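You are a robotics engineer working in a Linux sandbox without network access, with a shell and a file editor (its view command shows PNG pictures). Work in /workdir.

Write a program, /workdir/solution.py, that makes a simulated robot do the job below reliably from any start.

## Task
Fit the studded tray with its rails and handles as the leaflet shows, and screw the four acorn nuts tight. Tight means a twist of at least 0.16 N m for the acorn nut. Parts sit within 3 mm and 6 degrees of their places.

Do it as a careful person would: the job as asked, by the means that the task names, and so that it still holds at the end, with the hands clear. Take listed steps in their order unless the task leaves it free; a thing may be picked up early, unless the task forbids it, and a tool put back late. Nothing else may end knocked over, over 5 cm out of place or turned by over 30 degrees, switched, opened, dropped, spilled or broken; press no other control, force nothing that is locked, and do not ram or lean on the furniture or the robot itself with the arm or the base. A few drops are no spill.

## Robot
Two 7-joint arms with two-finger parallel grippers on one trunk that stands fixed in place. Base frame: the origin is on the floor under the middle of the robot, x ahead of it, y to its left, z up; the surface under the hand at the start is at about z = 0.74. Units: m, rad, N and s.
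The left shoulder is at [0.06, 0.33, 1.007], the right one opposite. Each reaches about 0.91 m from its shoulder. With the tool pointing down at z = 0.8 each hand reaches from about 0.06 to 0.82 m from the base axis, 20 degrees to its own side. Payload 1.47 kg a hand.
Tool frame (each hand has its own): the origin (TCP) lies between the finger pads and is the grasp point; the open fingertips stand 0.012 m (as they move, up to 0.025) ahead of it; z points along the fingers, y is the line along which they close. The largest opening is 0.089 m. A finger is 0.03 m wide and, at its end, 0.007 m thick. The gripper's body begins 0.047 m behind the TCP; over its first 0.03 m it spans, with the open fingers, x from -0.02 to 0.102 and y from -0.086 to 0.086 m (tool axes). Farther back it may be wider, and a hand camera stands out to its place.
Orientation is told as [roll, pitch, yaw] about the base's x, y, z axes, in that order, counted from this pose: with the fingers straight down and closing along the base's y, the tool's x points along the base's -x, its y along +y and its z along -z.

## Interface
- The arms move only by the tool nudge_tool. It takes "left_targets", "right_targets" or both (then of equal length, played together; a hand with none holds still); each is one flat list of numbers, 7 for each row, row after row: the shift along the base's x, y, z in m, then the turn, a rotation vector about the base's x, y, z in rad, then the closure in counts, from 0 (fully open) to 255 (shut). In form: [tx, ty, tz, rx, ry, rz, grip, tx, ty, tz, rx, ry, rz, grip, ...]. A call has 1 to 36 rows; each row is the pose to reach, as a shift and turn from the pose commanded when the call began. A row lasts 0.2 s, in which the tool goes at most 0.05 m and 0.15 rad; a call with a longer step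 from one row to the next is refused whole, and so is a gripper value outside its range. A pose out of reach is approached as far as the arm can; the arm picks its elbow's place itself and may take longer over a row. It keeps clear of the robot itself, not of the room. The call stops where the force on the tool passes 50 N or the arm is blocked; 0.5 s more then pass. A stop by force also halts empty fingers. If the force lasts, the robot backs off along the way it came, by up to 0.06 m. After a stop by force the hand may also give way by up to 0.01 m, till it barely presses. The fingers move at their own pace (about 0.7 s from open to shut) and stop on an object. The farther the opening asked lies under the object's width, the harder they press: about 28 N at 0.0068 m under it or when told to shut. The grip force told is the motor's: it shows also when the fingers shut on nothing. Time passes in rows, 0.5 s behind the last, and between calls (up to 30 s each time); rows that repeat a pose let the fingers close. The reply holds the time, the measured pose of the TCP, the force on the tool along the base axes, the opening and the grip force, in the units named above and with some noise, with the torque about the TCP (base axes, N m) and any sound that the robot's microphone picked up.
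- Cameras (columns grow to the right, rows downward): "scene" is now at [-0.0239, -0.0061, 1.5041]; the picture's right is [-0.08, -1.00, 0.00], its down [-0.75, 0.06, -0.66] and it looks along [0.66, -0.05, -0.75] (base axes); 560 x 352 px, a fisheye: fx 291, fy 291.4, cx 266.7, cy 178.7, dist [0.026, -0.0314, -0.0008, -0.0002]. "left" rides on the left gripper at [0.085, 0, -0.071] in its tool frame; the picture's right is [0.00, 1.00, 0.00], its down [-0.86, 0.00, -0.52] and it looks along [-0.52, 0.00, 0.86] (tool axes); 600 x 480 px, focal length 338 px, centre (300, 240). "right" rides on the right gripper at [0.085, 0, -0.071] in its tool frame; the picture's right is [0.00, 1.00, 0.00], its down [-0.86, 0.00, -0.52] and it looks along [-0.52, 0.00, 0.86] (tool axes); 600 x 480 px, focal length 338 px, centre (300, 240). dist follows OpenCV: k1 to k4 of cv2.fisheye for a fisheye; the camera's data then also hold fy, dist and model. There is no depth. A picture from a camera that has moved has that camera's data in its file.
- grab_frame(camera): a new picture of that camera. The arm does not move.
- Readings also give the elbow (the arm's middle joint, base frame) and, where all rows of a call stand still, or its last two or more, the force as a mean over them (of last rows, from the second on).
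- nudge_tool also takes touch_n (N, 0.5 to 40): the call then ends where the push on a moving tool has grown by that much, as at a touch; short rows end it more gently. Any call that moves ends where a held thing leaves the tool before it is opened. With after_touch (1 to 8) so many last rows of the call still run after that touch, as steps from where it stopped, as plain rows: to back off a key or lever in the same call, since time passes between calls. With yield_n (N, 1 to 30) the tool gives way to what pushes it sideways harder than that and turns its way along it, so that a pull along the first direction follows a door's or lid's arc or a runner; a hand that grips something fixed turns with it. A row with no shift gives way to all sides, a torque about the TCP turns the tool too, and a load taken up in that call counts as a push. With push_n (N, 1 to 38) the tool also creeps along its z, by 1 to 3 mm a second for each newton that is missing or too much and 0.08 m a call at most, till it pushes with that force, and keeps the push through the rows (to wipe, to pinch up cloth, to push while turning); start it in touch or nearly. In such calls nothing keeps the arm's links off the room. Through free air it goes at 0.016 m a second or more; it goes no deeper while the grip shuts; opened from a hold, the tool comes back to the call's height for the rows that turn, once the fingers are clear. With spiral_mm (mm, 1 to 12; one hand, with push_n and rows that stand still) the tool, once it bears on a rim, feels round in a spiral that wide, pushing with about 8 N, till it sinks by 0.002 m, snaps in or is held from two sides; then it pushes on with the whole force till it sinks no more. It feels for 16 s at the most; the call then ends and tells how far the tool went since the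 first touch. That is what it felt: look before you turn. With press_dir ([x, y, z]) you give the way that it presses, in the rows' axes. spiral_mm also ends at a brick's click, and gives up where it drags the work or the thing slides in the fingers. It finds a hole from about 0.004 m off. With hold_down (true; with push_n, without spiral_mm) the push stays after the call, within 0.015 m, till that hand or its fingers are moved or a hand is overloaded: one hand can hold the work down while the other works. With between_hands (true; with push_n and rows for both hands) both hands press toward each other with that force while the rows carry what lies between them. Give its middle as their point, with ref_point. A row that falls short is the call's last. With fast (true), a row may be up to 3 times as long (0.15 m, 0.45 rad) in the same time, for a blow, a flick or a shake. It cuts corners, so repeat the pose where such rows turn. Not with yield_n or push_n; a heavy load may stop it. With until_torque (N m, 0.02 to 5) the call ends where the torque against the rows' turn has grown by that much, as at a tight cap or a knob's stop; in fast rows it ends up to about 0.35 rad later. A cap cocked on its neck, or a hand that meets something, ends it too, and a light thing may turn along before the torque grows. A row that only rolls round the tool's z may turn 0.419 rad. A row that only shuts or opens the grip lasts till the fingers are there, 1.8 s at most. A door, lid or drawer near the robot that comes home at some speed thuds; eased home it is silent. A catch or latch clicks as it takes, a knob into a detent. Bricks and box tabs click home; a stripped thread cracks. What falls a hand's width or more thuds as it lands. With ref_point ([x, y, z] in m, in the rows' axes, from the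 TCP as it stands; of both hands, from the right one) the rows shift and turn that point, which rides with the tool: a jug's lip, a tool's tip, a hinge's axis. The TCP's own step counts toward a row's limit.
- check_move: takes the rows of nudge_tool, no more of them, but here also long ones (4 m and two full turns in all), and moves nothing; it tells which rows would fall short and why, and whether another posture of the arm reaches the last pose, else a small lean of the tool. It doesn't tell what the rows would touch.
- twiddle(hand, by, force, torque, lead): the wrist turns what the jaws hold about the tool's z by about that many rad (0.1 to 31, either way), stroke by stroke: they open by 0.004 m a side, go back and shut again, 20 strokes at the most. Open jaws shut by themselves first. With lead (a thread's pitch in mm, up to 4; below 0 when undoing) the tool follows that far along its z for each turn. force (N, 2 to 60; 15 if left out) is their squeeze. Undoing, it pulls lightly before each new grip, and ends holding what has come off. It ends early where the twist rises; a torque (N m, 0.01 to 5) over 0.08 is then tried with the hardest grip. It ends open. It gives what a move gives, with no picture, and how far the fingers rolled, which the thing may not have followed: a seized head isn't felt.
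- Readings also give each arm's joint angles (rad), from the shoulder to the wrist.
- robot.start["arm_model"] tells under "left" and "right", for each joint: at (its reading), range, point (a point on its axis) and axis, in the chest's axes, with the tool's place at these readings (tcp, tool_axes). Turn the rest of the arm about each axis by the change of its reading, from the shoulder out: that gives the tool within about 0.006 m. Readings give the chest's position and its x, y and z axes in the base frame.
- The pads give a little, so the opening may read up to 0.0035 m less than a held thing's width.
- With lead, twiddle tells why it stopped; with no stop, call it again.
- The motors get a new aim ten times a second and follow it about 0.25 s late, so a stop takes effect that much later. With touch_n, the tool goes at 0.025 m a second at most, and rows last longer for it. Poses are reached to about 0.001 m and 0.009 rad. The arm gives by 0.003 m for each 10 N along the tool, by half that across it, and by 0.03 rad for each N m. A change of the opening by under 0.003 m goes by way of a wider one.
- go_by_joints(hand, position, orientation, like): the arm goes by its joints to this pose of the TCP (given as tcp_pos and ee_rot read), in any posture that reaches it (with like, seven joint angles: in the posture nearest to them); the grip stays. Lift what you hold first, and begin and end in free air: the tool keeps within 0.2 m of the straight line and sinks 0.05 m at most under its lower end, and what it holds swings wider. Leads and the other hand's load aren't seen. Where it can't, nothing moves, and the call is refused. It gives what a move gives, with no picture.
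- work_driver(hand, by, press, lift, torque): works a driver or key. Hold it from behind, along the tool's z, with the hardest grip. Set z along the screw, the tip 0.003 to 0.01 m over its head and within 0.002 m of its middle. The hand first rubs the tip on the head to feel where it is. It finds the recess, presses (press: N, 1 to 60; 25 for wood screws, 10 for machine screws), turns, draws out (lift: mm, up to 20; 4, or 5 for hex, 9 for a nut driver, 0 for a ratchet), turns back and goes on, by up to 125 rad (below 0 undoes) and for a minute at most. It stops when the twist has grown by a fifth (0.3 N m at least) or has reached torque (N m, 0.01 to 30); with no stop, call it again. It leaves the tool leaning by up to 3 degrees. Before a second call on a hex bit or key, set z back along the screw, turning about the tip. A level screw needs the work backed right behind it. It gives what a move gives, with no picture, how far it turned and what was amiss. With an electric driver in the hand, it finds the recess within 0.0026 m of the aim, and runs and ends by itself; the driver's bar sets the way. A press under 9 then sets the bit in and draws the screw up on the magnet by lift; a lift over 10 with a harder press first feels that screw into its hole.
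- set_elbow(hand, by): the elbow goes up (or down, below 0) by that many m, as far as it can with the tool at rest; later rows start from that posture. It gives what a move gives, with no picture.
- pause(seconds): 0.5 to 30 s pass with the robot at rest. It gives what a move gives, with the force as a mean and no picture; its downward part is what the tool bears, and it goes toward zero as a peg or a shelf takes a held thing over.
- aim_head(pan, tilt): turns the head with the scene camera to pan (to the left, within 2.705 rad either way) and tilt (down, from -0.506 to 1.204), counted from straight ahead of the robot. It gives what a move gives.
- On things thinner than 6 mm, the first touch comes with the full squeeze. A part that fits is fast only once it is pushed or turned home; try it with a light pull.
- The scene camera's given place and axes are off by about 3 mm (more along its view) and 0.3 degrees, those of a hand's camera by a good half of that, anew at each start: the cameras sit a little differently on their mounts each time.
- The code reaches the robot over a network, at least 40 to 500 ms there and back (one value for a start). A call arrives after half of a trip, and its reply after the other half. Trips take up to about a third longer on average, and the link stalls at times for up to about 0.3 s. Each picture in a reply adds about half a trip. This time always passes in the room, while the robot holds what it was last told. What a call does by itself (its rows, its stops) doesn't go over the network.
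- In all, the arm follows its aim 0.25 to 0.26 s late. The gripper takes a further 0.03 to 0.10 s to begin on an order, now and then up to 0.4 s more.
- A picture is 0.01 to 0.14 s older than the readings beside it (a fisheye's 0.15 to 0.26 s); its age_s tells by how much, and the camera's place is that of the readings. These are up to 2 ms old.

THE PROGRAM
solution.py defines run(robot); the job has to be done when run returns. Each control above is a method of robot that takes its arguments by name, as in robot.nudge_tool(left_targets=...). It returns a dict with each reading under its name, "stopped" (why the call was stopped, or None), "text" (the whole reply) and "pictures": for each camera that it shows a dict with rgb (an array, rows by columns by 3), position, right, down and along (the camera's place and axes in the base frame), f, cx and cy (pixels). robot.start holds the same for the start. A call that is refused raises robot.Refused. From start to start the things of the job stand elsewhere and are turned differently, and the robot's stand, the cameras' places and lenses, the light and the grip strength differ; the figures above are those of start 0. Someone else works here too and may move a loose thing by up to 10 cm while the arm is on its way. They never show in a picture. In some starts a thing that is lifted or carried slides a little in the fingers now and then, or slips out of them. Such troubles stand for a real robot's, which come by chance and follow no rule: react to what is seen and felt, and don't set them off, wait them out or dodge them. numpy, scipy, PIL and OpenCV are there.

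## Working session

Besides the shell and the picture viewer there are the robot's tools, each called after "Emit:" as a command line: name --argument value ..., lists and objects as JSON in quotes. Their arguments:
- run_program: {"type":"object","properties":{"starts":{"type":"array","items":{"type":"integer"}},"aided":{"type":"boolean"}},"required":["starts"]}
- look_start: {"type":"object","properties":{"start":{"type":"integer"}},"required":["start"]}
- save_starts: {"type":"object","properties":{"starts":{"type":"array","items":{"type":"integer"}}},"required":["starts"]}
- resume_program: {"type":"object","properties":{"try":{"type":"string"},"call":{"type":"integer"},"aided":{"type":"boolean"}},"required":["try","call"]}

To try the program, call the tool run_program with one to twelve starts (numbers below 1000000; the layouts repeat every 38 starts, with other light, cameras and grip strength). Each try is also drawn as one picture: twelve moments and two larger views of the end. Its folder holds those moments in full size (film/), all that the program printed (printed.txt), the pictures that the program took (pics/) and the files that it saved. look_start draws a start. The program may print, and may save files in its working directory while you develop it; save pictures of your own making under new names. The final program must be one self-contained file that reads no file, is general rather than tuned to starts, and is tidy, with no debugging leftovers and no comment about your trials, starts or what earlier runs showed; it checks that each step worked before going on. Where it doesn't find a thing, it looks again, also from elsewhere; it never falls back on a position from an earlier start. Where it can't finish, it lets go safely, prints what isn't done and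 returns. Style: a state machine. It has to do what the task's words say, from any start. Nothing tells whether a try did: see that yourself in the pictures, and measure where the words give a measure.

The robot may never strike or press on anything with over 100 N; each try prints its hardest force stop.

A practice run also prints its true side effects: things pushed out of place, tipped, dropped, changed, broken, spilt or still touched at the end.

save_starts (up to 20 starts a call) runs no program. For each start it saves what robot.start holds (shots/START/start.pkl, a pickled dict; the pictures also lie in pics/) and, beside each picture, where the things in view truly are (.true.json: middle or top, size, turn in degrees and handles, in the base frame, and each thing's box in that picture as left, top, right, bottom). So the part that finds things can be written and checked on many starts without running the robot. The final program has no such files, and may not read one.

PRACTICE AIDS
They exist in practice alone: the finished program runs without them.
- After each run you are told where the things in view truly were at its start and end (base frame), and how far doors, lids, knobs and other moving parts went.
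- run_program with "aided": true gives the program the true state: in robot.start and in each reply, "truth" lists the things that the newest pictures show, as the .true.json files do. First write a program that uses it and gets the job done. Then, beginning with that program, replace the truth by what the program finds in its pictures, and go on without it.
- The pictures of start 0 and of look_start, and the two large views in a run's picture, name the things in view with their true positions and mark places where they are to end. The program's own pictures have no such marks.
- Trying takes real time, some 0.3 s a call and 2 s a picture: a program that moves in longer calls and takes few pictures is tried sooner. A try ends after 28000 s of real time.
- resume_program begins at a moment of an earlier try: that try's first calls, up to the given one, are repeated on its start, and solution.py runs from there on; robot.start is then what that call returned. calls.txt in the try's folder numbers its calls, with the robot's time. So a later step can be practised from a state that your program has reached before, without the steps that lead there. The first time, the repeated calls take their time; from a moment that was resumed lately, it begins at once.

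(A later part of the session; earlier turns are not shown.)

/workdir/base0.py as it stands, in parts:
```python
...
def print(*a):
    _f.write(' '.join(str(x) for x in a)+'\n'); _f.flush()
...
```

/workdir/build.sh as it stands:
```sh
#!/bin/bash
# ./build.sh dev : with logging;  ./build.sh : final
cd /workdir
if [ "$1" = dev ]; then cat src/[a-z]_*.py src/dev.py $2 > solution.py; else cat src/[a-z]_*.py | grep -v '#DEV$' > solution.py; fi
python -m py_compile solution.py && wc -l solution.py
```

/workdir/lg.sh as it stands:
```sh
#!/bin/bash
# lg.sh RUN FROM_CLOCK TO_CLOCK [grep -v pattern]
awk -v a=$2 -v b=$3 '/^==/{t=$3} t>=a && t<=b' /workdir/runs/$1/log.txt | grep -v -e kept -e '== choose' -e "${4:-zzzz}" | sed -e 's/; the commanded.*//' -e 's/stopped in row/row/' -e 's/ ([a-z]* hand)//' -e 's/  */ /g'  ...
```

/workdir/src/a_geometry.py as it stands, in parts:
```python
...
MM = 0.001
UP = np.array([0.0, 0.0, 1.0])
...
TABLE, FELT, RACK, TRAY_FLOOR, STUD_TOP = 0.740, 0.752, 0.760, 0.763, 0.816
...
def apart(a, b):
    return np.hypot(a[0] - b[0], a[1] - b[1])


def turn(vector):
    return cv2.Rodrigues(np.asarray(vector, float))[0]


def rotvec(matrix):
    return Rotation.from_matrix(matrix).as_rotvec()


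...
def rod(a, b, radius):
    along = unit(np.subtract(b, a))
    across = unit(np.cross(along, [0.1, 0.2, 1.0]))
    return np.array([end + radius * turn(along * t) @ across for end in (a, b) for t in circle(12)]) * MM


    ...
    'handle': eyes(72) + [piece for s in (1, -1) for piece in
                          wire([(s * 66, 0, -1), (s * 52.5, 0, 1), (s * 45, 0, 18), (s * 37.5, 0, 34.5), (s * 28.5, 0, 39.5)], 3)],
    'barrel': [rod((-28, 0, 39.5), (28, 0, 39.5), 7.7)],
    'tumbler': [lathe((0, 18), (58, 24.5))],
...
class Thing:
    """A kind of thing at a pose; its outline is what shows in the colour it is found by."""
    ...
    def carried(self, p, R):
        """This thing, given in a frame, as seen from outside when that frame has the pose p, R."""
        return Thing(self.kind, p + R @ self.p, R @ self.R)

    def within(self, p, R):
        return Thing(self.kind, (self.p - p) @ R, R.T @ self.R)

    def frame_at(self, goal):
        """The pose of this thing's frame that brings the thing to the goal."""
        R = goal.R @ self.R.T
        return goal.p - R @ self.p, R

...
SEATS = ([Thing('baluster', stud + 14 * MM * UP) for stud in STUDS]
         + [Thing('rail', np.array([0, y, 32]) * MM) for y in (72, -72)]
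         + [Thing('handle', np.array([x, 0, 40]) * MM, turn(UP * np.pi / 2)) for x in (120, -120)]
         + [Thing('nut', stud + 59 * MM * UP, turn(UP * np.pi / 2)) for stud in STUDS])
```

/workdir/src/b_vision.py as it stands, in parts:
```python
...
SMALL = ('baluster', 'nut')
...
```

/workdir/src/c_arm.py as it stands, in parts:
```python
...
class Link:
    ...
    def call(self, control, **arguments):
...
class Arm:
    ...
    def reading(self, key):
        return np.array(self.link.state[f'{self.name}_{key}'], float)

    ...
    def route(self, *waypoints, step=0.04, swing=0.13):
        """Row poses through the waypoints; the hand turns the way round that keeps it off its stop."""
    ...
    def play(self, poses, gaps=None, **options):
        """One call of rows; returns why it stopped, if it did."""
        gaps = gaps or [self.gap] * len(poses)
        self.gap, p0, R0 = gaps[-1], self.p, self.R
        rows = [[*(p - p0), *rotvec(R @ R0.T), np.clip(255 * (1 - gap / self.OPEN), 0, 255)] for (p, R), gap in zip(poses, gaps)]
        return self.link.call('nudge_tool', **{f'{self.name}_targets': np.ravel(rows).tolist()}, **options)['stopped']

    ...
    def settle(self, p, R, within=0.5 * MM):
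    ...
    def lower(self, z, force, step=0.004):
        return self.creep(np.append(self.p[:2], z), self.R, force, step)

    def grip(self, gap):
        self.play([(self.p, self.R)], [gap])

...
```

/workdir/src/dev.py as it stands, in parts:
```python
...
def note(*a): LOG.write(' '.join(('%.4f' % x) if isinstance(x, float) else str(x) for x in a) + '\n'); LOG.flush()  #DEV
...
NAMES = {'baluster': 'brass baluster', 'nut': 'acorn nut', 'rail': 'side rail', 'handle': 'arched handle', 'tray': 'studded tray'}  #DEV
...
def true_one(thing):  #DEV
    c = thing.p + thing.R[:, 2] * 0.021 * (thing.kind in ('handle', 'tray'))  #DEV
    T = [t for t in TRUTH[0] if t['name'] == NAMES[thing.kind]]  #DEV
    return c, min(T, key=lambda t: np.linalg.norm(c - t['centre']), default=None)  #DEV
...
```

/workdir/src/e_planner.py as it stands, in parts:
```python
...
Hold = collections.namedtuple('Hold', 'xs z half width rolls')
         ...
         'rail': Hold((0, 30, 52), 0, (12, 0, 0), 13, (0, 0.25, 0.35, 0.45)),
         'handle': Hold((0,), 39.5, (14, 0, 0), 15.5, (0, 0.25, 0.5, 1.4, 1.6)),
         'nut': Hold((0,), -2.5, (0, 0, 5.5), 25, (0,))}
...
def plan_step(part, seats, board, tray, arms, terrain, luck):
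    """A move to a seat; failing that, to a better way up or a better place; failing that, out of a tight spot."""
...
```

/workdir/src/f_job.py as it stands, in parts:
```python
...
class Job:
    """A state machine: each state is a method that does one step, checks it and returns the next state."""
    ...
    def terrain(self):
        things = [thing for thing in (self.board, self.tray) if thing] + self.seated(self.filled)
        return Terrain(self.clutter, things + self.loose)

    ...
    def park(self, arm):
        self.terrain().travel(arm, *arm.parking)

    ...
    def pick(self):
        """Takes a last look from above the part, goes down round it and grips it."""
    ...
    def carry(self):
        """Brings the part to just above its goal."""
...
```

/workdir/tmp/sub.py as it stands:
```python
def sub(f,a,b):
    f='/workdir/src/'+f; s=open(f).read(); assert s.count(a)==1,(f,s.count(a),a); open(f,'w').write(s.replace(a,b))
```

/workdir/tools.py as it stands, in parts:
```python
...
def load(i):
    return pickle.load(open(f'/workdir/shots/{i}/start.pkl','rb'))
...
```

```bash
cd /workdir; ./lg.sh 017_start30 465 790 | cut -c1-170
```

```text
== inspect 467.6000 left
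 seen handle 0 0.75 [0.4005 0.0852 0.756 ] err -0.5 -0.8 0.0 tilt 0 moved 0.4 3
 plan left 2.50 gap 0.0235 lean [0. 0.] held [-8. 0. 56.5] seat 7 [ 0.5345 -0.0405 0.803 ] 0
== pick 481.7000 left
 hover 0.62 [0.0021 0.5 0. ] pose [ 0.115 0.005 0.492 2.409 -0.005 0.733 2.18 ] ease 1.00
 gripped 0.0159 shift [ 0.0747 -0. -0.2293] [-0.3 0.6 0. ]
== carry 497.7000 left
 held 0.45 0.57 fit [0.4097 1. 0.2866] true (([ 1.3936, -0.0105, 0.8868]), 1) 0.0159 [ 0.7 -0.2 -1.2] [ 0.18 0.632 0.625 1.525 -0.4 1.115 0.897]
== slide_on 501.9000 left
 #325 nudge 509.5000 l [0.5429, -0.0415, 0.8776] F [-0.6, -0.5, -1.1] T [-0.02, 0.0, 0.01] w 0.0159 row 4: touch
 feel 0. 0. off [ 0.5202 -0.5929] [-0.0798 -1.1929] depth -0.3 left 17.3 True
 #334 nudge 518.3000 l [0.5417, -0.04, 0.8698] F [1.6, 0.1, -1.2] T [-0.07, -0.06, -0.04] w 0.0159 row 7: touch
 feel 0.0015 0. off [-1.0798 0.3071] [-1.2798 0.3071] depth 7.5 left 9.5 True
 #335 nudge 520.4000 l [0.5415, -0.0399, 0.8605] F [1.0, 0.6, 0.4] T [0.04, -0.08, 0.05] w 0.0159 row 6: touch
 on left 0.2 True
== confirm 521.5000 left
 tray 0 2 87 29 shift 0.37 err -0.2 -0.2 0.0 tilt 0
 confirm handle 7 0.60 0.64 [-1. 0. -1.5] err 0.5 -0.5 0.0 tilt 0
== inspect 528.7000 left
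 seen handle 0 0.74 [ 0.4494 -0.1255 0.756 ] err -0.6 -0.5 0.0 tilt 0 moved 0.3 3
 plan left 2.49 gap 0.0235 lean [0. 0.] held [ 8. 0. 56.5] seat 6 [0.5346 0.1995 0.803 ] 0
== pick 540.8000 left
 hover 0.68 [0. 0. 0.] pose [ 0.723 0.543 0.18 1.656 -0.112 0.955 0.803] ease 1.00
 gripped 0.0159 shift [ 0.4799 0. -0.2313] [ 0.3 0.4 -0.2]
== carry 549.2000 left
 held -0.15 -0.08 fit [-0.217 1.5 -0.1241] true (([-0.0144, 11.2291, -3.993 ]), 43) 0.0159 [ 0.4 -0.1 -0.9] [ 0.333 0.143 -0.063 2.112 0.014 0.888 0.257]
== slide_on 553.5000 left
 feel 0. 0. off [0.5064 0.299 ] [0.3064 0.999 ] depth 21.4 left -4.4 False
!!!! slide_on the handle does not come to rest on its seat
== recover 562.4000 left
== carry 562.4000 left
 held -0.71 -0.60 fit [-3.2474 2. -1.8753] true (([ 2.2589, 11.4278, -4.4871]), 45) 0.0159 [ 0.4 0.5 -0.2] [ 0.731 0.565 0.169 1.689 -0.117 0.888 0.813]
== set_down 566.9000 left
 #368 nudge 569.5000 l [0.4422, -0.1252, 0.8049] F [0.0, -0.1, -0.8] T [-0.01, 0.07, 0.02] w 0.0159 row 6: touch
 set down [ 0.7365 -1.4409 -8.3716]
== inspect 571.9000 left
 seen handle 45 0.13 [ 0.4453 -0.1502 0.7398] err -1.2 -0.8 -4.3 tilt 87 moved 23.8 3
!!!! inspect the handle is not where it was
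== recover 585.9000 left
== survey 585.9000 left
 board 0.5970 [0.569 0.08 0.752]
 found nut 90 0.47 [0.614 0.2005 0.764 ] err -56.0 284.5 -3.0 tilt 0
 found handle 88 0.34 [ 0.4462 -0.157 0.7569] err -1.1 -1.2 -1.4 tilt 87
 found nut 134 0.81 [ 0.522 -0.274 0.7517] err 4.0 -2.0 -0.3 tilt 134
 found baluster 0 0.51 [ 0.604 -0.038 0.777] err 0.0 2.0 0.0 tilt 180
 found nut 0 0.72 [ 0.6705 -0.084 0.767 ] err 0.5 0.0 0.0 tilt 0
 found nut 0 0.71 [ 0.4005 -0.196 0.767 ] err -0.5 0.0 0.0 tilt 0
 found nut 0 0.78 [ 0.715 -0.1985 0.767 ] err 0.0 -0.5 0.0 tilt 0
 tray 3 3 134 37 shift 7.31 err -0.4 -1.1 0.0 tilt 0
== inspect 661.3000 left
 seen handle 85 0.76 [ 0.4463 -0.1566 0.7571] err -0.9 -0.9 -0.0 tilt 87 moved 0.4 3
 plan left 1.48 gap 0.0235 lean [ 0. -1.4] held [-8. 38.9253 26.7137] seat 6 [0.5342 0.2009 0.803 ] 0
== pick 672.6000 left
 hover 0.72 [-0.069 -0.4932 -0.0449] pose [ 0.586 0.532 0.283 1.78 -0.168 0.761 0.798] ease 1.00
 gripped 0.0200 shift [ 0.0616 -0. -0.0997] [-1.2 6.7 2. ]
!!!! pick the fingers did not get the handle
== recover 692.5000 left
== inspect 695.3000 left
 seen handle 87 0.76 [ 0.4453 -0.1559 0.7576] err -0.2 -0.2 -0.4 tilt 87 moved 1.2 3
 plan left 1.59 gap 0.0235 lean [ 0. -1.6] held [-4. 39.4832 20.3466] seat 6 [0.5342 0.2009 0.803 ] 0
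== pick 702.6000 left
 hover 0.75 [0. 0. 0.] pose [ 0.698 0.592 0.223 1.644 -0.267 0.942 0.878] ease 1.00
 gripped 0.0158 shift [-0.432 -0. 0.1659] [-1.5 -0.1 2. ]
== carry 712.2000 left
 held 0.50 0.72 fit [-0.9062 -4. -0.861 ] true (([-1.4693, -2.6997, 0.2676]), 1) 0.0158 [ 0. 0. -1.1] [-0.251 0.716 -0.07 1.93 1.323 1.78 2.039]
== slide_on 721.1000 left
 feel 0. 0. off [0.3883 0.4447] [-0.0117 0.7447] depth 19.7 left -2.7 False
!!!! slide_on the handle does not come to rest on its seat
== recover 730. left
== carry 730. left
 held 0.65 0.76 fit [-0.5496 -1.5 -0.5103] true (([ 0.2469, -1.465 , -0.336 ]), 87) 0.0158 [-0.4 0.3 -1. ] [ 0.686 0.651 0.227 1.66 -0.298 0.871 0.899]
== set_down 738.7000 left
 #466 nudge 740.6000 l [0.4558, -0.1204, 0.7832] F [-0.9, -0.3, 0.8] T [0.02, -0.01, 0.0] w 0.0158 row 5: touch
 set down [ 0.4483 -1.5146 0.9983]
== inspect 743. left
 seen handle 86 0.76 [ 0.4461 -0.1563 0.7571] err -0.4 -0.6 -0.5 tilt 87 moved 1.2 3
 plan left 2.19 gap 0.0235 lean [ 0. -1.4] held [-4. 38.9253 28.2137] seat 6 [0.5342 0.2009 0.803 ] 0
== pick 753.2000 left
 hover 0.72 [-0.4921 0.087 -0.0151] pose [ 0.531 0.529 0.337 1.798 -0.176 0.749 0.766] ease 1.00
 gripped 0.0159 shift [ 0.1992 -0. 1.1364] [-2.3 -1.3 2.8]
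== carry 763.2000 left
 held 0.73 0.75 fit [-0.5683 -1. -0.4894] true (([-0.6346, -2.4047, -0.5545]), 6) 0.0159 [-0.3 -0.1 -1. ] [-0.321 0.574 0.044 1.998 1.215 1.564 2.115]
== slide_on 772. left
 #489 nudge 779.5000 l [0.5313, 0.2225, 0.8458] F [-0.1, -0.7, 0.1] T [-0.03, 0.02, 0.0] w 0.0159 row 11: touch
 feel 0. 0. off [ 0.2485 -0.0973] [ 0.0485 -0.8973] depth 18.6 left -1.6 True
== confirm 780.5000 left
 tray 0 2 86 24 shift 0.30 err -0.5 -1.3 0.0 tilt 0
 confirm handle 6 0.57 0.58 [0. 0.5 0. ] err -0.8 -1.1 0.0 tilt 0
== inspect 789.5000 left
 seen baluster 90 -0.05 [0.6093 0.2045 0.772 ] err 2.3 3.5 -5.0 tilt 0 moved 6.2 3
!!!! inspect the nut is not where it was
```

```bash
cd /workdir; cat tools.py; cat tmp/sub.py; python - <<'E'
import json
print(json.load(open('shots/2/pics/000_scene.true.json')) if 0 else '')
import glob; f=glob.glob('shots/2/**/*scene.true.json',recursive=True)[0]; d=json.load(open(f)); d=d if isinstance(d,list) else d.get('things',d); print(str(d)[:700])
E
head -5 runs/017_start0/calls.txt | cut -c1-200; ls runs/017_start0 | head -20
```

```text
import pickle, json, numpy as np, cv2
from PIL import Image
def load(i):
    return pickle.load(open(f'/workdir/shots/{i}/start.pkl','rb'))
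def truth(i):
    out=[]
    for c in ['scene','left','right']:
        for t in json.load(open(f'/workdir/shots/{i}/pics/000_{c}.true.json'))['things']:
            if not any(t['name']==o['name'] and t['centre']==o['centre'] for o in out): out.append(t)
    return out
def pk(p): return pickle.load(open(p,'rb'))
def sheet(ims,out,cols=3,scale=1):
    h=max(i.shape[0] for i in ims); w=max(i.shape[1] for i in ims)
    rows=-(-len(ims)//cols)
    S=np.zeros((rows*h,cols*w,3),np.uint8)
    for k,i in enumerate(ims):
        if i.ndim==2: i=np.dstack([i]*3)
        S[k//cols*h:k//cols*h+i.shape[0],k%cols*w:k%cols*w+i.shape[1]]=i
    if scale!=1: S=cv2.resize(S,None,fx=scale,fy=scale,interpolation=cv2.INTER_CUBIC if scale>1 else cv2.INTER_AREA)
    Image.fromarray(S).save(out)
def proj(pic,P):
    d=np.asarray(P,float)-pic['position']
    z=d@pic['along']
    return np.stack([pic['cx']+pic['f']*(d@pic['right'])/z, pic['cy']+pic['f']*(d@pic['down'])/z],-1)
def crop(pic,P,half=60,sc=5,flip=True,marks=()):
    u,v=proj(pic,P)
    M=np.array([[sc,0,(half-u)*sc],[0,sc,(half-v)*sc]],float)
    im=cv2.warpAffine(pic['rgb'],M,(2*half*sc,2*half*sc),flags=cv2.INTER_CUBIC)
    for m in marks:
        q=proj(pic,m); cv2.circle(im,(int((q[0]-u+half)*sc),int((q[1]-v+half)*sc)),2,(255,0,255),-1)
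    return np.ascontiguousarray(im[::-1,::-1]) if flip else im
def dataset(path):
    D=pk(path)
    for d in D: d['pic']['rgb']=cv2.imdecode(d['pic']['rgb'],1)
    return D
def sub(f,a,b):
    f='/workdir/src/'+f; s=open(f).read(); assert s.count(a)==1,(f,s.count(a),a); open(f,'w').write(s.replace(a,b))

[{'name': 'studded tray', 'centre': [0.535, 0.03, 0.784], 'size': [0.274, 0.178, 0.064], 'yaw': -90.0, 'tilt': 0, 'foot_top_z': [0.752, 0.816], 'box': [236, 179, 327, 240]}, {'name': 'brass baluster', 'centre': [0.36, 0.306, 0.749], 'size': [0.018, 0.018, 0.028], 'yaw': -93.0, 'tilt': 90, 'foot_top_z': [0.736, 0.761], 'box': [182, 244, 191, 255]}, {'name': 'brass baluster', 'centre': [0.359, 0.223, 0.754], 'size': [0.018, 0.018, 0.028], 'yaw': 100.0, 'tilt': 0, 'foot_top_z': [0.74, 0.768], 'box': [209, 248, 215, 258]}, {'name': 'brass baluster', 'centre': [0.577, 0.239, 0.766], 'size': [0.018, 0.018, 0.028], 'yaw': 105.0, 'tilt': 0, 'foot_top_z': [0.752, 0.78]}, {'name': 'brass baluster', 'c
1 5.1 s nudge_tool
2 7.5 s nudge_tool
3 9.3 s set_elbow
4 14.1 s nudge_tool
5 16.5 s nudge_tool
001_survey.pkl
002_inspect.pkl
003_hover.pkl
004_held.pkl
005_confirm.pkl
006_inspect.pkl
007_hover.pkl
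008_held.pkl
009_confirm.pkl
010_inspect.pkl
011_hover.pkl
012_held.pkl
013_confirm.pkl
014_inspect.pkl
015_hover.pkl
016_held.pkl
017_confirm.pkl
018_inspect.pkl
019_hover.pkl
020_held.pkl
```

```bash
cd /workdir; python - <<'E'
exec(open('/workdir/tmp/sub.py').read())
sub('a_geometry.py',"(s * 37.5, 0, 34.5), (s * 28.5, 0, 39.5)]","(s * 37.5, 0, 34), (s * 28.5, 0, 38.3)]")
sub('a_geometry.py',"rod((-28, 0, 39.5), (28, 0, 39.5), 7.7)","rod((-28, 0, 38.3), (28, 0, 38.3), 7.7)")
sub('e_planner.py',"Hold((0,), 39.5,","Hold((0,), 38.3,")
E
cat > tmp/x_common.py <<'E'


KIND = {v: k for k, v in NAMES.items()}
def true_thing(t):
    k = KIND[t['name']]; yaw = np.radians(t['yaw']); c = np.array(t['centre'], float)
    if k in SMALL: return Thing(k, c)
    if k == 'handle': return Thing(k, c - 0.021 * UP, turn(UP * yaw))
    if k == 'tray': return Thing(k, [c[0], c[1], TRAY_FLOOR], turn(UP * yaw))
    return Thing(k, c, turn(UP * yaw))
def world(job):
    for arm in job.arms: job.park(arm)
    job.link.call('aim_head', pan=0, tilt=0.95); job.link.call('grab_frame', camera='scene')
    things = [true_thing(t) for t in TRUTH[0] if t['name'] in KIND and t['tilt'] < 3]
    job.tray = [t for t in things if t.kind == 'tray'][0]
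    job.loose = [t for t in things if t.kind != 'tray']
    job.board = Thing('board', np.mean([t.p for t in things if t.kind == 'rail'], 0) * [1, 1, 0] + [-0.14, 0, FELT])
E
cat tmp/x_common.py > tmp/x1.py; cat >> tmp/x1.py <<'E'
def run(robot):
    job = Job(robot); world(job)
    y = round(job.tray.p[1] * 100)
    kind = {3: 'rail', -7: 'handle', -2: 'baluster', 13: 'nut'}[y]
    part = min((t for t in job.loose if t.kind == kind), key=lambda t: apart(t.p, [0.5, 0.1 * (kind != 'nut')]))
    job.loose.remove(part); job.part = part
    seats = [k for k, s in enumerate(SEATS) if s.kind == kind]
    job.plan = plan = plan_step(part, seats, job.board, job.tray, job.arms, job.terrain(), 0)
    note(kind, plan.arm.name, plan.grip.lean, plan.grip.held.p, plan.goal.seat)
    job.pick(); job.carry(); arm = job.arm
    seat = plan.goal.thing.within(job.tray.p, job.tray.R)
    offs = [(0, 0), (1.2, 0), (0, -1.2), (-1.4, 1.4), (2.5, 0)]
    for off in offs:
        for method in 'ABCD':
            job.link.call('grab_frame', camera=arm.name)
            t = [t for t in TRUTH[0] if t['name'] == 'studded tray'][0]; tray = true_thing(t)
            p, R = job.held.frame_at(seat.carried(tray.p, tray.R))
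            top = p[2] + STUD_TOP - job.held.carried(p, R).foot
            c, tt = true_one(job.held.carried(arm.p, arm.R))
            note('--', off, method, 'tray', t['centre'][:2], t['yaw'], 'held', np.round((tt['centre'] - c) / MM, 1), tt['tilt'], arm.width)
            arm.settle(np.append(p[:2] + np.array(off) * MM, top + 0.004), R)
            def show(tag, t0):
                note('    ', tag, 'xy', np.round((arm.p - p)[:2] / MM, 1), 'depth %.1f' % ((top - arm.p[2]) / MM), 'rot', np.round(rotvec(arm.R @ R.T) * 1000), 'F', arm.reading('contact_force'), 'w', arm.width, 'dt %.1f' % (job.link.state['clock'] - t0), (job.link.state['stopped'] or '')[:40])
            t0 = job.link.state['clock']; show('start', t0)
            floor = top - (0.015 if kind != 'nut' else 0.006)
            try:
                if method == 'A':
                    for force in (3, 5, 8):
                        if arm.p[2] > floor + 2 * MM:
                            arm.lower(floor, force, 2.5 * MM); show('A%d' % force, t0)
                if method == 'B':
                    arm.play([(arm.p, arm.R)] * 8, push_n=5, press_dir=[0, 0, -1], yield_n=1.5); show('B', t0)
                    if off == offs[0]: note(job.link.state['text'][:600])
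                if method == 'C':
                    arm.play(arm.route((np.append(arm.p[:2], floor), arm.R), step=1.5 * MM), yield_n=1.5, touch_n=8); show('C', t0)
                    if off == offs[0]: note(job.link.state['text'][:600])
                if method == 'D':
                    arm.play([(arm.p, arm.R)] * 8, push_n=6, press_dir=[0, 0, -1]); show('D', t0)
                arm.play(arm.route((np.append(arm.p[:2], top + 0.008), arm.R), step=4 * MM)); show('up', t0)
            except Trouble as e:
                note('!!', e)
E
./build.sh dev tmp/x1.py
```

```text
1450 solution.py
```

Emit:
run_program --starts '[2,5,0,4]' --aided true

```text
start 2: the program ran to its end; ended at 274 s after 211 calls; force stops 0; side effects: side rail is still touched; picture: runs/018_start2/film.png
truly, at the start (base frame, m): studded tray middle [0.535, 0.03, 0.784], turned -90.0 degrees; brass baluster middle [0.36, 0.306, 0.749], turned -93.0 degrees; brass baluster middle [0.359, 0.223, 0.754], turned 100.0 degrees; brass baluster middle [0.577, 0.239, 0.766], turned 105.0 degrees; brass baluster middle [0.442, 0.266, 0.766], turned -131.0 degrees; side rail middle [0.683, 0.03, 0.764], turned -90.0 degrees; arched handle middle [0.38, 0.119, 0.772], turned 110.0 degrees; side rail middle [0.727, 0.03, 0.764], turned -90.0 degrees; arched handle middle [0.535, -0.16, 0.777], turned 0.0 degrees; acorn nut middle [0.399, 0.009, 0.767], turned -63.0 degrees; acorn nut middle [0.371, -0.191, 0.755], turned 179.0 degrees; acorn nut middle [0.414, -0.215, 0.767], turned -60.0 degrees; acorn nut middle [0.476, -0.305, 0.755], turned -135.0 degrees; tumbler middle [0.625, -0.332, 0.769], turned -90.0 degrees; green work board middle [0.565, 0.03, 0.75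], turned -90.0 degrees; tumbler middle [0.625, -0.413, 0.769], turned -90.0 degrees
truly, at the end (base frame, m): studded tray middle [0.537, 0.041, 0.784], turned -88.0 degrees; brass baluster middle [0.36, 0.306, 0.749], turned -93.0 degrees; brass baluster middle [0.359, 0.223, 0.754], turned 100.0 degrees; brass baluster middle [0.442, 0.266, 0.766], turned -131.0 degrees; side rail middle [0.611, 0.044, 0.825], turned -88.0 degrees; arched handle middle [0.38, 0.119, 0.772], turned 110.0 degrees; side rail middle [0.727, 0.031, 0.764], turned -90.0 degrees; arched handle middle [0.535, -0.16, 0.777], turned 0.0 degrees; acorn nut middle [0.399, 0.009, 0.767], turned -63.0 degrees; acorn nut middle [0.371, -0.191, 0.755], turned 179.0 degrees; acorn nut middle [0.414, -0.215, 0.767], turned -60.0 degrees; acorn nut middle [0.476, -0.305, 0.755], turned -135.0 degrees; green work board middle [0.565, 0.03, 0.75], turned -90.0 degrees; gallery tray leaflet middle [0.908, -0.007, 0.873], turned -76.0 degrees; brown carton left bottom flap middle [0.438, -0.64, 0.748], turned to 0.0 degrees (shut 90.0, open 0.0); brown carton front bottom flap middle [0.434, -0.67, 0.742], turned to 0.0 degrees (shut 90.0, open 0.0)
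truly, parts that move: brown carton left bottom flap turns from 90 (shut) to 0 (open) degrees: 0 at the start, 0 to 0 on the way, 0 at the end; brown carton front bottom flap turns from 90 (shut) to 0 (open) degrees: 0 at the start, 0 to 0 on the way, 0 at the end; brown carton left wall turns from 90 (shut) to 0 (open) degrees: 2 at the start, 2 to 2 on the way, 2 at the end

start 5: the program ran to its end; ended at 283 s after 198 calls; force stops 0; side effects: tray handle is still touched; picture: runs/018_start5/film.png
truly, at the start (base frame, m): studded tray middle [0.535, -0.07, 0.784], turned -90.0 degrees; brass baluster middle [0.426, 0.135, 0.766], turned -107.0 degrees; brass baluster middle [0.466, 0.215, 0.766], turned 95.0 degrees; brass baluster middle [0.411, 0.271, 0.754], turned 65.0 degrees; brass baluster middle [0.588, 0.17, 0.766], turned 75.0 degrees; side rail middle [0.683, -0.07, 0.764], turned -90.0 degrees; arched handle middle [0.535, 0.12, 0.777], turned 0.0 degrees; side rail middle [0.727, -0.07, 0.764], turned -90.0 degrees; arched handle middle [0.566, -0.302, 0.777], turned 25.0 degrees; acorn nut middle [0.685, -0.292, 0.767], turned -15.0 degrees; acorn nut middle [0.472, -0.411, 0.755], turned -133.0 degrees; acorn nut middle [0.388, -0.203, 0.767], turned 131.0 degrees; acorn nut middle [0.732, -0.271, 0.767], turned 176.0 degrees; green work board middle [0.565, -0.07, 0.75], turned -90.0 degrees; tumbler middle [0.625, -0.432, 0.769], turned -90.0 degrees
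truly, at the end (base frame, m): studded tray middle [0.534, -0.069, 0.784], turned -90.0 degrees; brass baluster middle [0.426, 0.135, 0.766], turned -107.0 degrees; brass baluster middle [0.466, 0.215, 0.766], turned 95.0 degrees; brass baluster middle [0.411, 0.271, 0.754], turned 65.0 degrees; brass baluster middle [0.588, 0.17, 0.766], turned 75.0 degrees; side rail middle [0.683, -0.07, 0.764], turned -90.0 degrees; arched handle middle [0.537, 0.051, 0.846], turned 0.0 degrees; side rail middle [0.727, -0.07, 0.764], turned -90.0 degrees; arched handle middle [0.566, -0.302, 0.777], turned 25.0 degrees; acorn nut middle [0.472, -0.411, 0.755], turned -133.0 degrees; acorn nut middle [0.388, -0.203, 0.767], turned 131.0 degrees; green work board middle [0.565, -0.07, 0.75], turned -90.0 degrees; brown carton left bottom flap middle [0.438, -0.74, 0.748], turned to 0.0 degrees (shut 90.0, open 0.0); gallery tray leaflet middle [0.908, -0.094, 0.873], turned -103.0 degrees; tumbler middle [0.625, -0.513, 0.769], turned -90.0 degrees; tumbler middle [0.625, -0.432, 0.769], turned -90.0 degrees
truly, parts that move: brown carton left bottom flap turns from 90 (shut) to 0 (open) degrees: 0 at the start, 0 to 0 on the way, 0 at the end

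start 0: the program ran to its end; ended at 211 s after 186 calls; force stops 0; side effects: baluster is still touched; picture: runs/018_start0/film.png
truly, at the start (base frame, m): studded tray middle [0.585, -0.02, 0.784], turned -90.0 degrees; brass baluster middle [0.415, 0.029, 0.754], turned 59.0 degrees; brass baluster middle [0.74, 0.19, 0.766], turned 104.0 degrees; brass baluster middle [0.759, 0.154, 0.766], turned -145.0 degrees; brass baluster middle [0.42, 0.28, 0.754], turned 98.0 degrees; side rail middle [0.733, -0.02, 0.764], turned -90.0 degrees; arched handle middle [0.493, 0.29, 0.772], turned 68.0 degrees; side rail middle [0.777, -0.02, 0.764], turned -90.0 degrees; arched handle middle [0.585, -0.21, 0.777], turned 0.0 degrees; acorn nut middle [0.448, -0.138, 0.767], turned 87.0 degrees; acorn nut middle [0.752, -0.213, 0.767], turned -120.0 degrees; acorn nut middle [0.484, -0.291, 0.767], turned -94.0 degrees; acorn nut middle [0.598, -0.277, 0.767], turned -61.0 degrees; green work board middle [0.615, -0.02, 0.75], turned -90.0 degrees; tumbler middle [0.675, -0.382, 0.769], turned -90.0 degrees
truly, at the end (base frame, m): studded tray middle [0.585, -0.019, 0.784], turned -90.0 degrees; brass baluster middle [0.516, -0.139, 0.833], turned -121.0 degrees; brass baluster middle [0.42, 0.28, 0.754], turned 98.0 degrees; side rail middle [0.733, -0.02, 0.764], turned -90.0 degrees; arched handle middle [0.493, 0.29, 0.772], turned 68.0 degrees; side rail middle [0.777, -0.02, 0.764], turned -90.0 degrees; arched handle middle [0.585, -0.21, 0.777], turned 0.0 degrees; acorn nut middle [0.448, -0.138, 0.767], turned 87.0 degrees; acorn nut middle [0.484, -0.291, 0.767], turned -94.0 degrees; acorn nut middle [0.598, -0.277, 0.767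], turned -61.0 degrees; green work board middle [0.615, -0.02, 0.75], turned -90.0 degrees; tumbler middle [0.675, -0.382, 0.769], turned -90.0 degrees; tumbler middle [0.756, -0.382, 0.769], turned -90.0 degrees; tumbler middle [0.675, -0.463, 0.769], turned -90.0 degrees; brown carton left bottom flap middle [0.488, -0.69, 0.748], turned to 0.0 degrees (shut 90.0, open 0.0); brown carton front bottom flap middle [0.484, -0.72, 0.742], turned to 0.0 degrees (shut 90.0, open 0.0)
truly, parts that move: brown carton left bottom flap turns from 90 (shut) to 0 (open) degrees: 0 at the start, 0 to 0 on the way, 0 at the end; brown carton front bottom flap turns from 90 (shut) to 0 (open) degrees: 0 at the start, 0 to 0 on the way, 0 at the end

start 4: the program crashed; ended at 205 s after 158 calls; force stops 0; side effects: acorn is still touched; picture: runs/018_start4/film.png
truly, at the start (base frame, m): studded tray middle [0.585, 0.127, 0.784], turned -92.0 degrees; brass baluster middle [0.527, 0.453, 0.749], turned 178.0 degrees; brass baluster middle [0.459, 0.36, 0.766], turned 7.0 degrees; brass baluster middle [0.592, 0.289, 0.766], turned -74.0 degrees; brass baluster middle [0.778, 0.336, 0.766], turned -16.0 degrees; side rail middle [0.733, 0.123, 0.764], turned -92.0 degrees; arched handle middle [0.595, 0.345, 0.777], turned -3.0 degrees; side rail middle [0.777, 0.122, 0.764], turned -92.0 degrees; arched handle middle [0.613, -0.035, 0.777], turned -2.0 degrees; acorn nut middle [0.43, -0.083, 0.767], turned 111.0 degrees; acorn nut middle [0.728, -0.175, 0.767], turned 32.0 degrees; acorn nut middle [0.412, -0.147, 0.755], turned -111.0 degrees; acorn nut middle [0.747, -0.063, 0.767], turned -15.0 degrees; tumbler middle [0.675, -0.232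, 0.769], turned -90.0 degrees; tumbler middle [0.675, -0.313, 0.769], turned -90.0 degrees; green work board middle [0.615, 0.126, 0.75], turned -92.0 degrees
truly, at the end (base frame, m): studded tray middle [0.574, 0.13, 0.784], turned -96.0 degrees; brass baluster middle [0.527, 0.453, 0.749], turned 178.0 degrees; brass baluster middle [0.459, 0.36, 0.766], turned 7.0 degrees; side rail middle [0.733, 0.123, 0.764], turned -92.0 degrees; arched handle middle [0.595, 0.345, 0.777], turned -3.0 degrees; arched handle middle [0.614, -0.035, 0.777], turned -2.0 degrees; acorn nut middle [0.49, 0.018, 0.828], turned -82.0 degrees; acorn nut middle [0.412, -0.147, 0.755], turned -111.0 degrees; green work board middle [0.615, 0.126, 0.75], turned -92.0 degrees; tumbler middle [0.675, -0.232, 0.769], turned -90.0 degrees; brown carton left bottom flap middle [0.488, -0.54, 0.748], turned to 0.0 degrees (shut 90.0, open 0.0); brown carton front bottom flap middle [0.484, -0.57, 0.742], turned to 0.0 degrees (shut 90.0, open 0.0); tumbler middle [0.756, -0.232, 0.769], turned -90.0 degrees; brown carton left wall middle [0.565, -0.54, 0.748], turned to 2.0 degrees (shut 90.0, open 0.0); brown carton back bottom flap middle [0.484, -0.71, 0.751], turned to 0.0 degrees (shut 90.0, open 0.0); tumbler middle [0.675, -0.313, 0.769], turned -90.0 degrees
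truly, parts that move: brown carton left bottom flap turns from 90 (shut) to 0 (open) degrees: 0 at the start, 0 to 0 on the way, 0 at the end; brown carton front bottom flap turns from 90 (shut) to 0 (open) degrees: 0 at the start, 0 to 0 on the way, 0 at the end; brown carton left wall turns from 90 (shut) to 0 (open) degrees: 2 at the start, 2 to 2 on the way, 2 at the end; brown carton back bottom flap turns from 90 (shut) to 0 (open) degrees: 0 at the start, 0 to 0 on the way, 0 at the end
Traceback (most recent call last):
  File "solution.py", line 1430, in run
    arm.settle(np.append(p[:2] + np.array(off) * MM, top + 0.004), R)
    ~~~~~~~~~~^^^^^^^^^^^^^^^^^^^^^^^^^^^^^^^^^^^^^^^^^^^^^^^^^^^^^^^
  File "solution.py", line 708, in settle
    raise Trouble(f'the {self.name} arm cannot hold its pose')
<run_path>.Trouble: the left arm cannot hold its pose
```

```bash
cd /workdir; f(){ grep -v -e '^   #' -e kept runs/$1/log.txt | grep -v ' up xy' | sed -e 's/  */ /g' -e 's/\[ /[/g' -e 's/\. / /g' -e 's/\.\]/]/g' -e 's/stopped in row/row/' -e 's/ ([a-z]* hand)//' -e 's/: the force on.*//' | cut -c1-${2:-130}; }; f 018_start2 | head -90; grep -A12 '^     B xy' runs/018_start2/log.txt | head -8 | cut -c1-500
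```

```text
rail left (np.float64(-0.2), 0) [-0.004 0 0.02 ] 4
 hover 0.85 [0 -0.5 -0 ] pose [0.222 0.859 0.244 1.237 0 0.988 1.941] ease 0.89
 gripped 0.0123 shift [-0.6169 -0 0.0177] [-0.2 0.2 0.2]
 held 0.87 0.91 fit [1.2602 -0.25 1.2143] true (array([1.9796, -0.0236, 0.5906]), 1) 0.0123 [0.5 0.1 -0.5] [0.197 0.585 0.29 1.644
-- (0, 0) A tray [0.535, 0.03] -90.0000 held [-0 1.8 -1 ] 1 0.0123
 start xy [-0.6 -0.5] depth -4.0 rot [-2 -2 -3] F [0.3 -0.3 -1.2] w 0.0123 dt 0.0 
 A3 xy [-0.4 -0.4] depth 14.9 rot [-2 -2 -3] F [0.3 0.3 -0.8] w 0.0123 dt 2.4 
-- (0, 0) B tray [0.535, 0.03] -90.0000 held [-0.1 1.4 -1.3] 0 0.0123
 start xy [-1.1 -1 ] depth -4.5 rot [-1 -2 -3] F [0.5 0.6 -1.9] w 0.0123 dt 0.0 
 B xy [-0.6 -0.6] depth 15.9 rot [-1 -2 -3] F [0.1 -0.2 -0.6] w 0.0123 dt 2.4 
clock: 59.9
left_tcp_pos: [0.6064, 0.0379, 0.8228]
left_ee_rot: [0.002, -0.201, -1.574]
left_contact_force: [0.1, -0.2, -0.6]
left_mean force: [0.26, -0.18, -1.13]
left_wrist_torque: [-0.01, -0.02, -0.01]
left_gripper_width: 0.0123
left_grip_force: 19.8
left_joint angles: [0.211, 0.62, 0.274, 1.663, 0.033, 0.791, 1.974]
left_elbow: [0.263, 0.2721, 1.2172]
right_tcp_pos: [0.3201, -0.4999, 1.0298]
right_ee_rot: [-0.002, -0.002, 2.847]
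right_contact_force: [0.4, -0.5, -0.5]
right_mean force: [-0.07, -0.04, -0.03]
right_wrist_torque: [-0.01, -0.01, -0.02]
right_gripper_width: 0.0887
right_grip_for
-- (0, 0) C tray [0.535, 0.03] -90.0000 held [0 1.5 -0.6] 1 0.0123
 start xy [0.2 -0.1] depth -3.6 rot [1 -2 -3] F [0.4 1 -1.1] w 0.0123 dt 0.0 
 C xy [-0.2 -0.3] depth 15.4 rot [1 -2 -3] F [0.1 0.1 -0.3] w 0.0123 dt 3.4 
clock: 72.8
left_tcp_pos: [0.6068, 0.0382, 0.8233]
left_ee_rot: [0.002, -0.199, -1.574]
left_contact_force: [0.1, 0.1, -0.3]
left_wrist_torque: [0.0, 0.01, 0.01]
left_gripper_width: 0.0123
left_grip_force: 19.4
left_joint angles: [0.218, 0.618, 0.265, 1.662, 0.038, 0.794, 1.972]
left_elbow: [0.2632, 0.2702, 1.2134]
right_tcp_pos: [0.3201, -0.4999, 1.0298]
right_ee_rot: [-0.002, -0.002, 2.847]
right_contact_force: [0.3, 0.0, 0.1]
right_wrist_torque: [-0.02, -0.01, 0.01]
right_gripper_width: 0.0887
right_grip_force: 0.1
right_joint angles: [-0.061, -0.635, -0.396, 2.375, -0.234, 1.372, -0.044]
r
-- (0, 0) D tray [0.535, 0.03] -90.0000 held [0.4 1.1 -0.3] 0 0.0123
 start xy [-0.1 -0.5] depth -3.7 rot [3 -2 6] F [-0.1 0.3 -0.9] w 0.0123 dt 0.0 
 D xy [-0.1 -0 ] depth 19.7 rot [1 -3 2] F [0.8 -1.1 -0.8] w 0.0123 dt 2.4 
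-- (1.2, 0) A tray [0.535, 0.03] -90.0000 held [-0.4 0.8 -1.4] 0 0.0123
 start xy [1.3 0.4] depth -4.2 rot [4 -1 -3] F [0.9 -0.1 -1.4] w 0.0123 dt 0.0 
 A3 xy [0.7 -0.4] depth 8.2 rot [3 -0 -0] F [0.1 0.1 -1.3] w 0.0123 dt 2.1 row 7: the force 
 A5 xy [0.2 -0.2] depth 14.7 rot [4 -0 -2] F [0 -1 -2] w 0.0123 dt 3.5 
-- (1.2, 0) B tray [0.535, 0.03] -90.0000 held [-0.5 1.6 -1 ] 1 0.0123
 start xy [1.3 -0.6] depth -3.5 rot [-2 0 -1] F [0.3 -1.2 -1.4] w 0.0123 dt 0.0 
 B xy [0.8 -0.7] depth 10.6 rot [5 0 2] F [0 -0.4 -0.3] w 0.0123 dt 2.4 
-- (1.2, 0) C tray [0.535, 0.03] -90.0000 held [0.2 1.3 -0.8] 2 0.0123
 start xy [1.3 -0 ] depth -3.4 rot [3 -0 -0] F [-0.2 -0.9 -1.6] w 0.0123 dt 0.0 
 C xy [0.9 -0.3] depth 15.5 rot [5 2 1] F [-0.4 -0.2 -1.6] w 0.0123 dt 3.4 
-- (1.2, 0) D tray [0.535, 0.03] -90.0000 held [0.6 1.5 -0.4] 2 0.0123
 start xy [0.2 0.2] depth -3.3 rot [4 -9 -0] F [0.1 -0.2 -1.6] w 0.0123 dt 0.0 
 D xy [0.5 -0 ] depth 19.9 rot [4 -9 -0] F [-0.8 -0.5 -1.1] w 0.0123 dt 2.4 
-- (0, -1.2) A tray [0.535, 0.031] -90.0000 held [0.3 1.5 -1.4] 2 0.0123
 start xy [-0.7 -1.2] depth -3.5 rot [-6 2 -1] F [0.3 -0.1 -1.7] w 0.0123 dt 0.0 
 A3 xy [-0.4 -1.1] depth 14.9 rot [-6 0 -0] F [0.1 -0.4 -0.7] w 0.0123 dt 2.4 
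-- (0, -1.2) B tray [0.535, 0.031] -90.0000 held [0.4 1.3 -0.6] 2 0.0123
 start xy [-0.8 -0.9] depth -3.4 rot [-4 2 1] F [-0.3 -0.6 -1.5] w 0.0123 dt 0.0 
 B xy [-0.6 -1.4] depth 15.2 rot [-4 0 -0] F [0.1 1 -1.4] w 0.0123 dt 2.4 
-- (0, -1.2) C tray [0.535, 0.031] -90.0000 held [-0.2 0.9 -1.2] 2 0.0123
 start xy [-0.2 -1 ] depth -3.5 rot [-3 1 -0] F [0.4 -0.6 -0.6] w 0.0123 dt 0.0 
 C xy [-0.5 -1.1] depth 14.9 rot [-3 1 2] F [0.8 0.3 -1.7] w 0.0123 dt 3.4 
-- (0, -1.2) D tray [0.535, 0.031] -90.0000 held [-0.4 1.5 -0.5] 2 0.0123
 start xy [0.4 -1.9] depth -4.2 rot [-1 2 -10] F [-0.8 -0.9 -1.2] w 0.0123 dt 0.0 
 D xy [0.3 -0.9] depth 19.1 rot [-1 2 -6] F [0.4 -0.5 -0.9] w 0.0123 dt 2.4 
-- (-1.4, 1.4) A tray [0.535, 0.031] -90.0000 held [-0.1 0.8 -1.1] 2 0.0123
 start xy [-1.9 1.5] depth -3.8 rot [3 -3 0] F [-1.1 0 -1.3] w 0.0123 dt 0.0 
 A3 xy [-1.1 -0.1] depth 0.9 rot [-5 -4 -2] F [0 -2.9 -1.4] w 0.0123 dt 1.7 row 4: the force 
 A5 xy [-1 -0] depth 12.8 rot [-13 -5 4] F [0.4 -3.2 0.3] w 0.0123 dt 3.7 
 A8 xy [-1 -0.2] depth 15.2 rot [-13 -5 4] F [1.9 -3 1.2] w 0.0123 dt 4.7 
-- (-1.4, 1.4) B tray [0.535, 0.031] -90.0000 held [-0.4 1.6 -0.1] 6 0.0123
 start xy [-1 1.6] depth -4.2 rot [-1 7 2] F [-1.3 -2.3 -1.4] w 0.0123 dt 0.0 
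 B xy [-0.5 1.4] depth 13.4 rot [-2 3 3] F [0.5 -0.3 -0.1] w 0.0123 dt 2.4 
-- (-1.4, 1.4) C tray [0.535, 0.032] -89.0000 held [0.8 0.8 0 ] 6 0.0123
 start xy [-1.4 1.7] depth -2.9 rot [1 0 1] F [1.2 -2.4 -0.9] w 0.0123 dt 0.0 
 C xy [-0.9 2.3] depth 14.6 rot [-6 -2 14] F [2.1 -3.3 0.3] w 0.0123 dt 3.2 
-- (-1.4, 1.4) D tray [0.534, 0.035] -88.0000 held [-0.2 0.6 0.1] 5 0.0123
 start xy [-1.6 1.2] depth -4.0 rot [-1 2 1] F [-0.2 0.4 -0.8] w 0.0123 dt 0.0 
 D xy [-0.6 1.2] depth 18.6 rot [-4 -0 7] F [2.4 -0.2 1.5] w 0.0123 dt 2.4 
-- (2.5, 0) A tray [0.533, 0.037] -88.0000 held [-0.2 1.1 -0 ] 6 0.0123
     B xy [-0.6 -0.6] depth 15.9 rot [-1. -2. -3.] F [ 0.1 -0.2 -0.6] w 0.0123 dt 2.4 
clock: 59.9
left_tcp_pos: [0.6064, 0.0379, 0.8228]
left_ee_rot: [0.002, -0.201, -1.574]
left_contact_force: [0.1, -0.2, -0.6]
left_mean force: [0.26, -0.18, -1.13]
left_wrist_torque: [-0.01, -0.02, -0.01]
left_gripper_width: 0.0123
```

```bash
cd /workdir; cat > tmp/xl.py <<'E'
import sys,re
L=open(f'/workdir/runs/{sys.argv[1]}/log.txt').read().split('\n'); out=''
num=lambda s:re.sub(r'\s+',',',s.strip()).replace('.,',',').rstrip('.')
for l in L:
    if l.startswith('--'):
        m=re.match(r'-- (\(.*?\)) (\w) tray \[(.*?)\] (\S+) held \[(.*?)\] (\d+)',l)
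        out+='\n%s T%s/%d h%s/%s'%(m[2],m[3].replace('0.','').replace(' ',''),float(m[4]),num(m[5]),m[6])
    m=re.match(r'\s+(start|[A-E]\d?) xy \[(.*?)\] depth (\S+) .* F \[(.*?)\]',l)
    if m: out+=' | %s'%num(m[2])+('' if m[1]=='start' else ' d%s F%.0f'%(m[3],sum(float(x)**2 for x in m[4].split()[:2])**.5))
    if l.startswith('!!'): out+=l
print(out)
E
python tmp/xl.py 018_start2 | tail -4; for s in 5 0 4; do head -1 runs/018_start$s/log.txt; python tmp/xl.py 018_start$s; done
```

```text
A T533,037/-88 h-0.2,1.1,-0/6 | 1.7,0.1 | 1.8,-0 d0.2 F2 | 2.4,-0 d14.2 F2
B T535,038/-88 h-0.1,1.2,-0.1/5 | 2.7,0.1 | 1.9,-0.4 d12.0 F2
C T536,039/-88 h-0.3,0.8,0.5/5 | 2.6,0.3 | 2.6,0.6 d14.5 F4
D T537,041/-88 h-0.2,0.4,-0.2/7 | 2.1,-0.3 | 2.4,-0.4 d7.4 F2
handle left (np.float64(0.0), 0) [0.008  0.     0.0553] 7

A T535,-07/-90 h-0.4,0.8,-0.1/0 | 0.2,-0.3 | 0.3,-0.6 d15.7 F0
B T535,-07/-90 h-0.8,-0.1,-0.5/0 | 0.4,0 | -0.2,0.2 d13.8 F0
C T535,-07/-90 h-1.5,-0,-0.9/1 | -0.2,-0.9 | 0.2,-0.4 d15.3 F1
D T535,-07/-90 h-0.9,0.4,-0.8/0 | -0.5,0.6 | 0.1,0.4 d17.5 F1
A T535,-07/-90 h0.1,-0.9,-0.4/1 | 0.8,-0.2 | 1.7,0.3 d15.7 F0
B T535,-07/-90 h-0.5,0.5,-0.4/0 | 1.8,-0.5 | 1.3,0 d10.8 F0
C T535,-07/-90 h-0.6,0.5,0.2/1 | 1.4,-0.4 | 1.8,-0.6 d14.7 F0
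D T535,-07/-90 h-0.6,-0.3,-0.2/1 | 1.2,0.2 | 1.5,-0.1 d17.0 F1
A T535,-07/-90 h-0.8,0.6,-0/1 | -0.7,-1.6 | 0.2,-1.4 d15.7 F3
B T534,-07/-90 h-1.4,0.3,-0.1/1 | 0.2,-1.4 | 0.1,-1.4 d13.4 F1
C T534,-07/-90 h-1.2,0.7,-0.6/1 | 0.4,-1 | 0.5,-0.4 d14.7 F1
D T534,-07/-90 h-0.5,-0.4,-0.9/1 | 0.2,-0.9 | 0.4,-0.9 d17.9 F0
A T534,-07/-90 h-1.2,0.8,-0.9/1 | -1,2.3 | -0.5,0.4 d6.3 F0 | -0.3,0.8 d13.4 F2
B T534,-069/-90 h-0.5,0.3,-0.8/1 | -1.9,1.7 | -1.4,1 d11.3 F1
C T534,-069/-90 h-1,0,-0.9/1 | -1.7,1.8 | -1.2,0.8 d15.1 F1
D T534,-069/-90 h-0.4,-0,-0.3/1 | -1.1,1.6 | -1.4,0.6 d15.3 F2
A T534,-069/-90 h-1.1,-0.4,-1.1/1 | 1.6,0.5 | 2.5,0 d-0.4 F1 | 0.9,0.4 d1.4 F1 | 0.9,0.2 d2.3 F2
B T534,-069/-90 h-1.2,-0.3,-0.3/0 | 2.2,0.1 | 1,0.3 d5.7 F0
C T534,-069/-90 h-1.1,0.6,-0.6/0 | 2.3,-0.1 | 1.4,-0.2 d1.1 F0
D T534,-069/-90 h-0.8,0.2,-0.1/0 | 3.1,-0.8 | 2.4,-0.9 d0.3 F4
baluster left (np.float64(0.0), 0) [0.004 0.    0.02 ] 1

A T585,-02/-90 h0.7,0.3,0.5/0 | 0.3,0.2 | -0,-0.2 d15.1 F0
B T585,-02/-90 h0.3,-0.2,-0.6/0 | -0.2,0.1 | -0.2,0.5 d15.1 F0
C T585,-02/-90 h0.5,0.2,-0.2/0 | 0.1,0.4 | 0.4,0.6 d15.1 F1
D T585,-02/-90 h0,-0.3,-0.3/0 | 0.4,1 | -0.3,0.8 d19.9 F0
A T585,-02/-90 h0.4,-0.5,0.2/0 | 0.8,-0 | 0.6,-0 d15.0 F1
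B T585,-02/-90 h0.1,0,0.5/0 | 1.2,0.1 | 1.1,0.2 d12.3 F2
C T585,-02/-90 h0.1,-0.5,0.3/0 | 0.5,0.4 | 0.9,-0.4 d14.3 F1
D T585,-02/-90 h0.2,0.3,0.4/0 | 1.1,-0.3 | 1.2,-0.2 d19.3 F1
A T585,-02/-90 h-0.2,0.2,-0/0 | 0.1,-1.4 | 0.2,-0.9 d15.3 F1
B T585,-02/-90 h-0.3,0,-0.3/0 | -0.1,-1.6 | -0,-0.9 d15.1 F1
C T585,-02/-90 h0.4,0.5,-0/0 | 0.5,-1.6 | 0.4,-1 d15.4 F1
D T585,-02/-90 h0.2,0.2,-0/0 | -0.2,-1.2 | -0.3,-0.6 d19.0 F1
A T585,-02/-90 h0,0.3,0.2/0 | -1.3,1.5 | 0.2,1.1 d8.8 F1 | -0.1,1 d13.7 F3
B T585,-019/-90 h-0.4,0.5,-0.2/0 | -2.1,1.6 | -1.4,0.7 d9.6 F1
C T585,-019/-90 h0.1,0.2,-0.1/0 | -0.5,1.5 | -1.3,0.6 d14.9 F1
D T585,-019/-90 h0.3,-0.2,-0.3/0 | -1.2,1.5 | -0.7,1 d20.0 F1
A T585,-019/-90 h-0.1,-0.3,-0.3/0 | 2.8,-0.1 | 2.9,-0.3 d-0.1 F1 | 3,0.2 d-0.1 F1 | 4.4,-1 d0.1 F1
B T585,-019/-90 h0.3,-0.3,-0.5/0 | 2.7,-0 | 3.3,-0 d0.2 F1
C T585,-019/-90 h0.6,-0.3,0.6/0 | 2.5,-0.2 | 2.3,-0.9 d-0.1 F0
D T585,-019/-90 h0.2,-0.1,-0.1/0 | 2.2,-0.1 | 2.6,-0.3 d-0.0 F1
nut left (np.float64(0.0), 0) [0.    0.    0.022] 9

A T585,127/-92 h0.3,-0.2,-0.4/0 | 0,-0.1 | 0.5,-0.2 d2.3 F1 | 0.5,-0.2 d2.3 F1 | 0.5,-0.2 d2.4 F3
B T584,128/-92 h-0,0.7,-1.3/1 | -0.2,0 | -0.8,0 d1.8 F1
C T583,128/-93 h-0.1,0.9,-1.5/1 | -0.3,-0.1 | 0.2,-0 d1.8 F2
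D T582,129/-93 h-0.1,0.4,-0.7/1 | 0.1,0.4 | -0.4,0.2 d1.8 F3
A T581,129/-93 h0.6,0.4,-1.2/0 | 1.4,0.9 | -0.1,1 d1.7 F1 | -0.1,1 d1.7 F1 | -0.1,1 d1.7 F1
B T582,129/-93 h-0.4,0.1,-1.8/1 | 0.9,-0.2 | 0.3,0.1 d1.0 F1
C T581,13/-94 h0,-0.6,-2.6/1 | 1.4,0.2 | 0.8,-0.3 d0.8 F1
D T581,13/-94 h-0.3,0.2,-2.6/1 | 1.5,0.4 | 0.8,0.1 d0.9 F2
A T581,13/-94 h-0.8,0.7,-2.4/1 | 0.7,-1.8 | 0.2,-0.9 d0.2 F0 | 0.2,-0.9 d0.2 F1 | 0.2,-0.9 d0.2 F0
B T581,13/-94 h-0.3,-0.2,-3.4/0 | -0.2,-1.6 | -0.1,-1 d0.2 F1
C T579,13/-94 h-0.2,0.4,-3.1/0 | -0.1,-1.5 | -0.5,-1 d-0.4 F1
D T578,129/-95 h-0.1,0.2,-3.3/1 | 0.1,-1.8 | 0.5,-1.5 d-0.7 F3
A T577,129/-95 h-0.3,-0.4,-3.2/0 | -1.4,1.8 | -1,1.9 d-3.9 F0 | -0.7,1.6 d-3.9 F0 | -0.1,0.4 d-1.1 F3
B T576,13/-95 h-0.8,-0,-4.2/1 | -1.8,1.3 | -1.5,1.3 d-1.1 F0
C T574,13/-96 h0.7,-2.7,-1.2/0 | -1.9,1.4 | -1.7,1.3 d-4.4 F1
D T574,13/-96 h-0.1,-0.2,-3.1/1 | -1.7,1.2 | -0.2,0.3 d-1.7 F0
A T573,131/-96 h1.4,-0.7,-1/0 | 2.6,-0.3 | 2.7,0 d-4.5 F1 | 1.3,0.2 d-2.9 F2 | 1.2,0.2 d-2.9 F1
B T573,131/-96 h-0.2,0.6,-5/5
```

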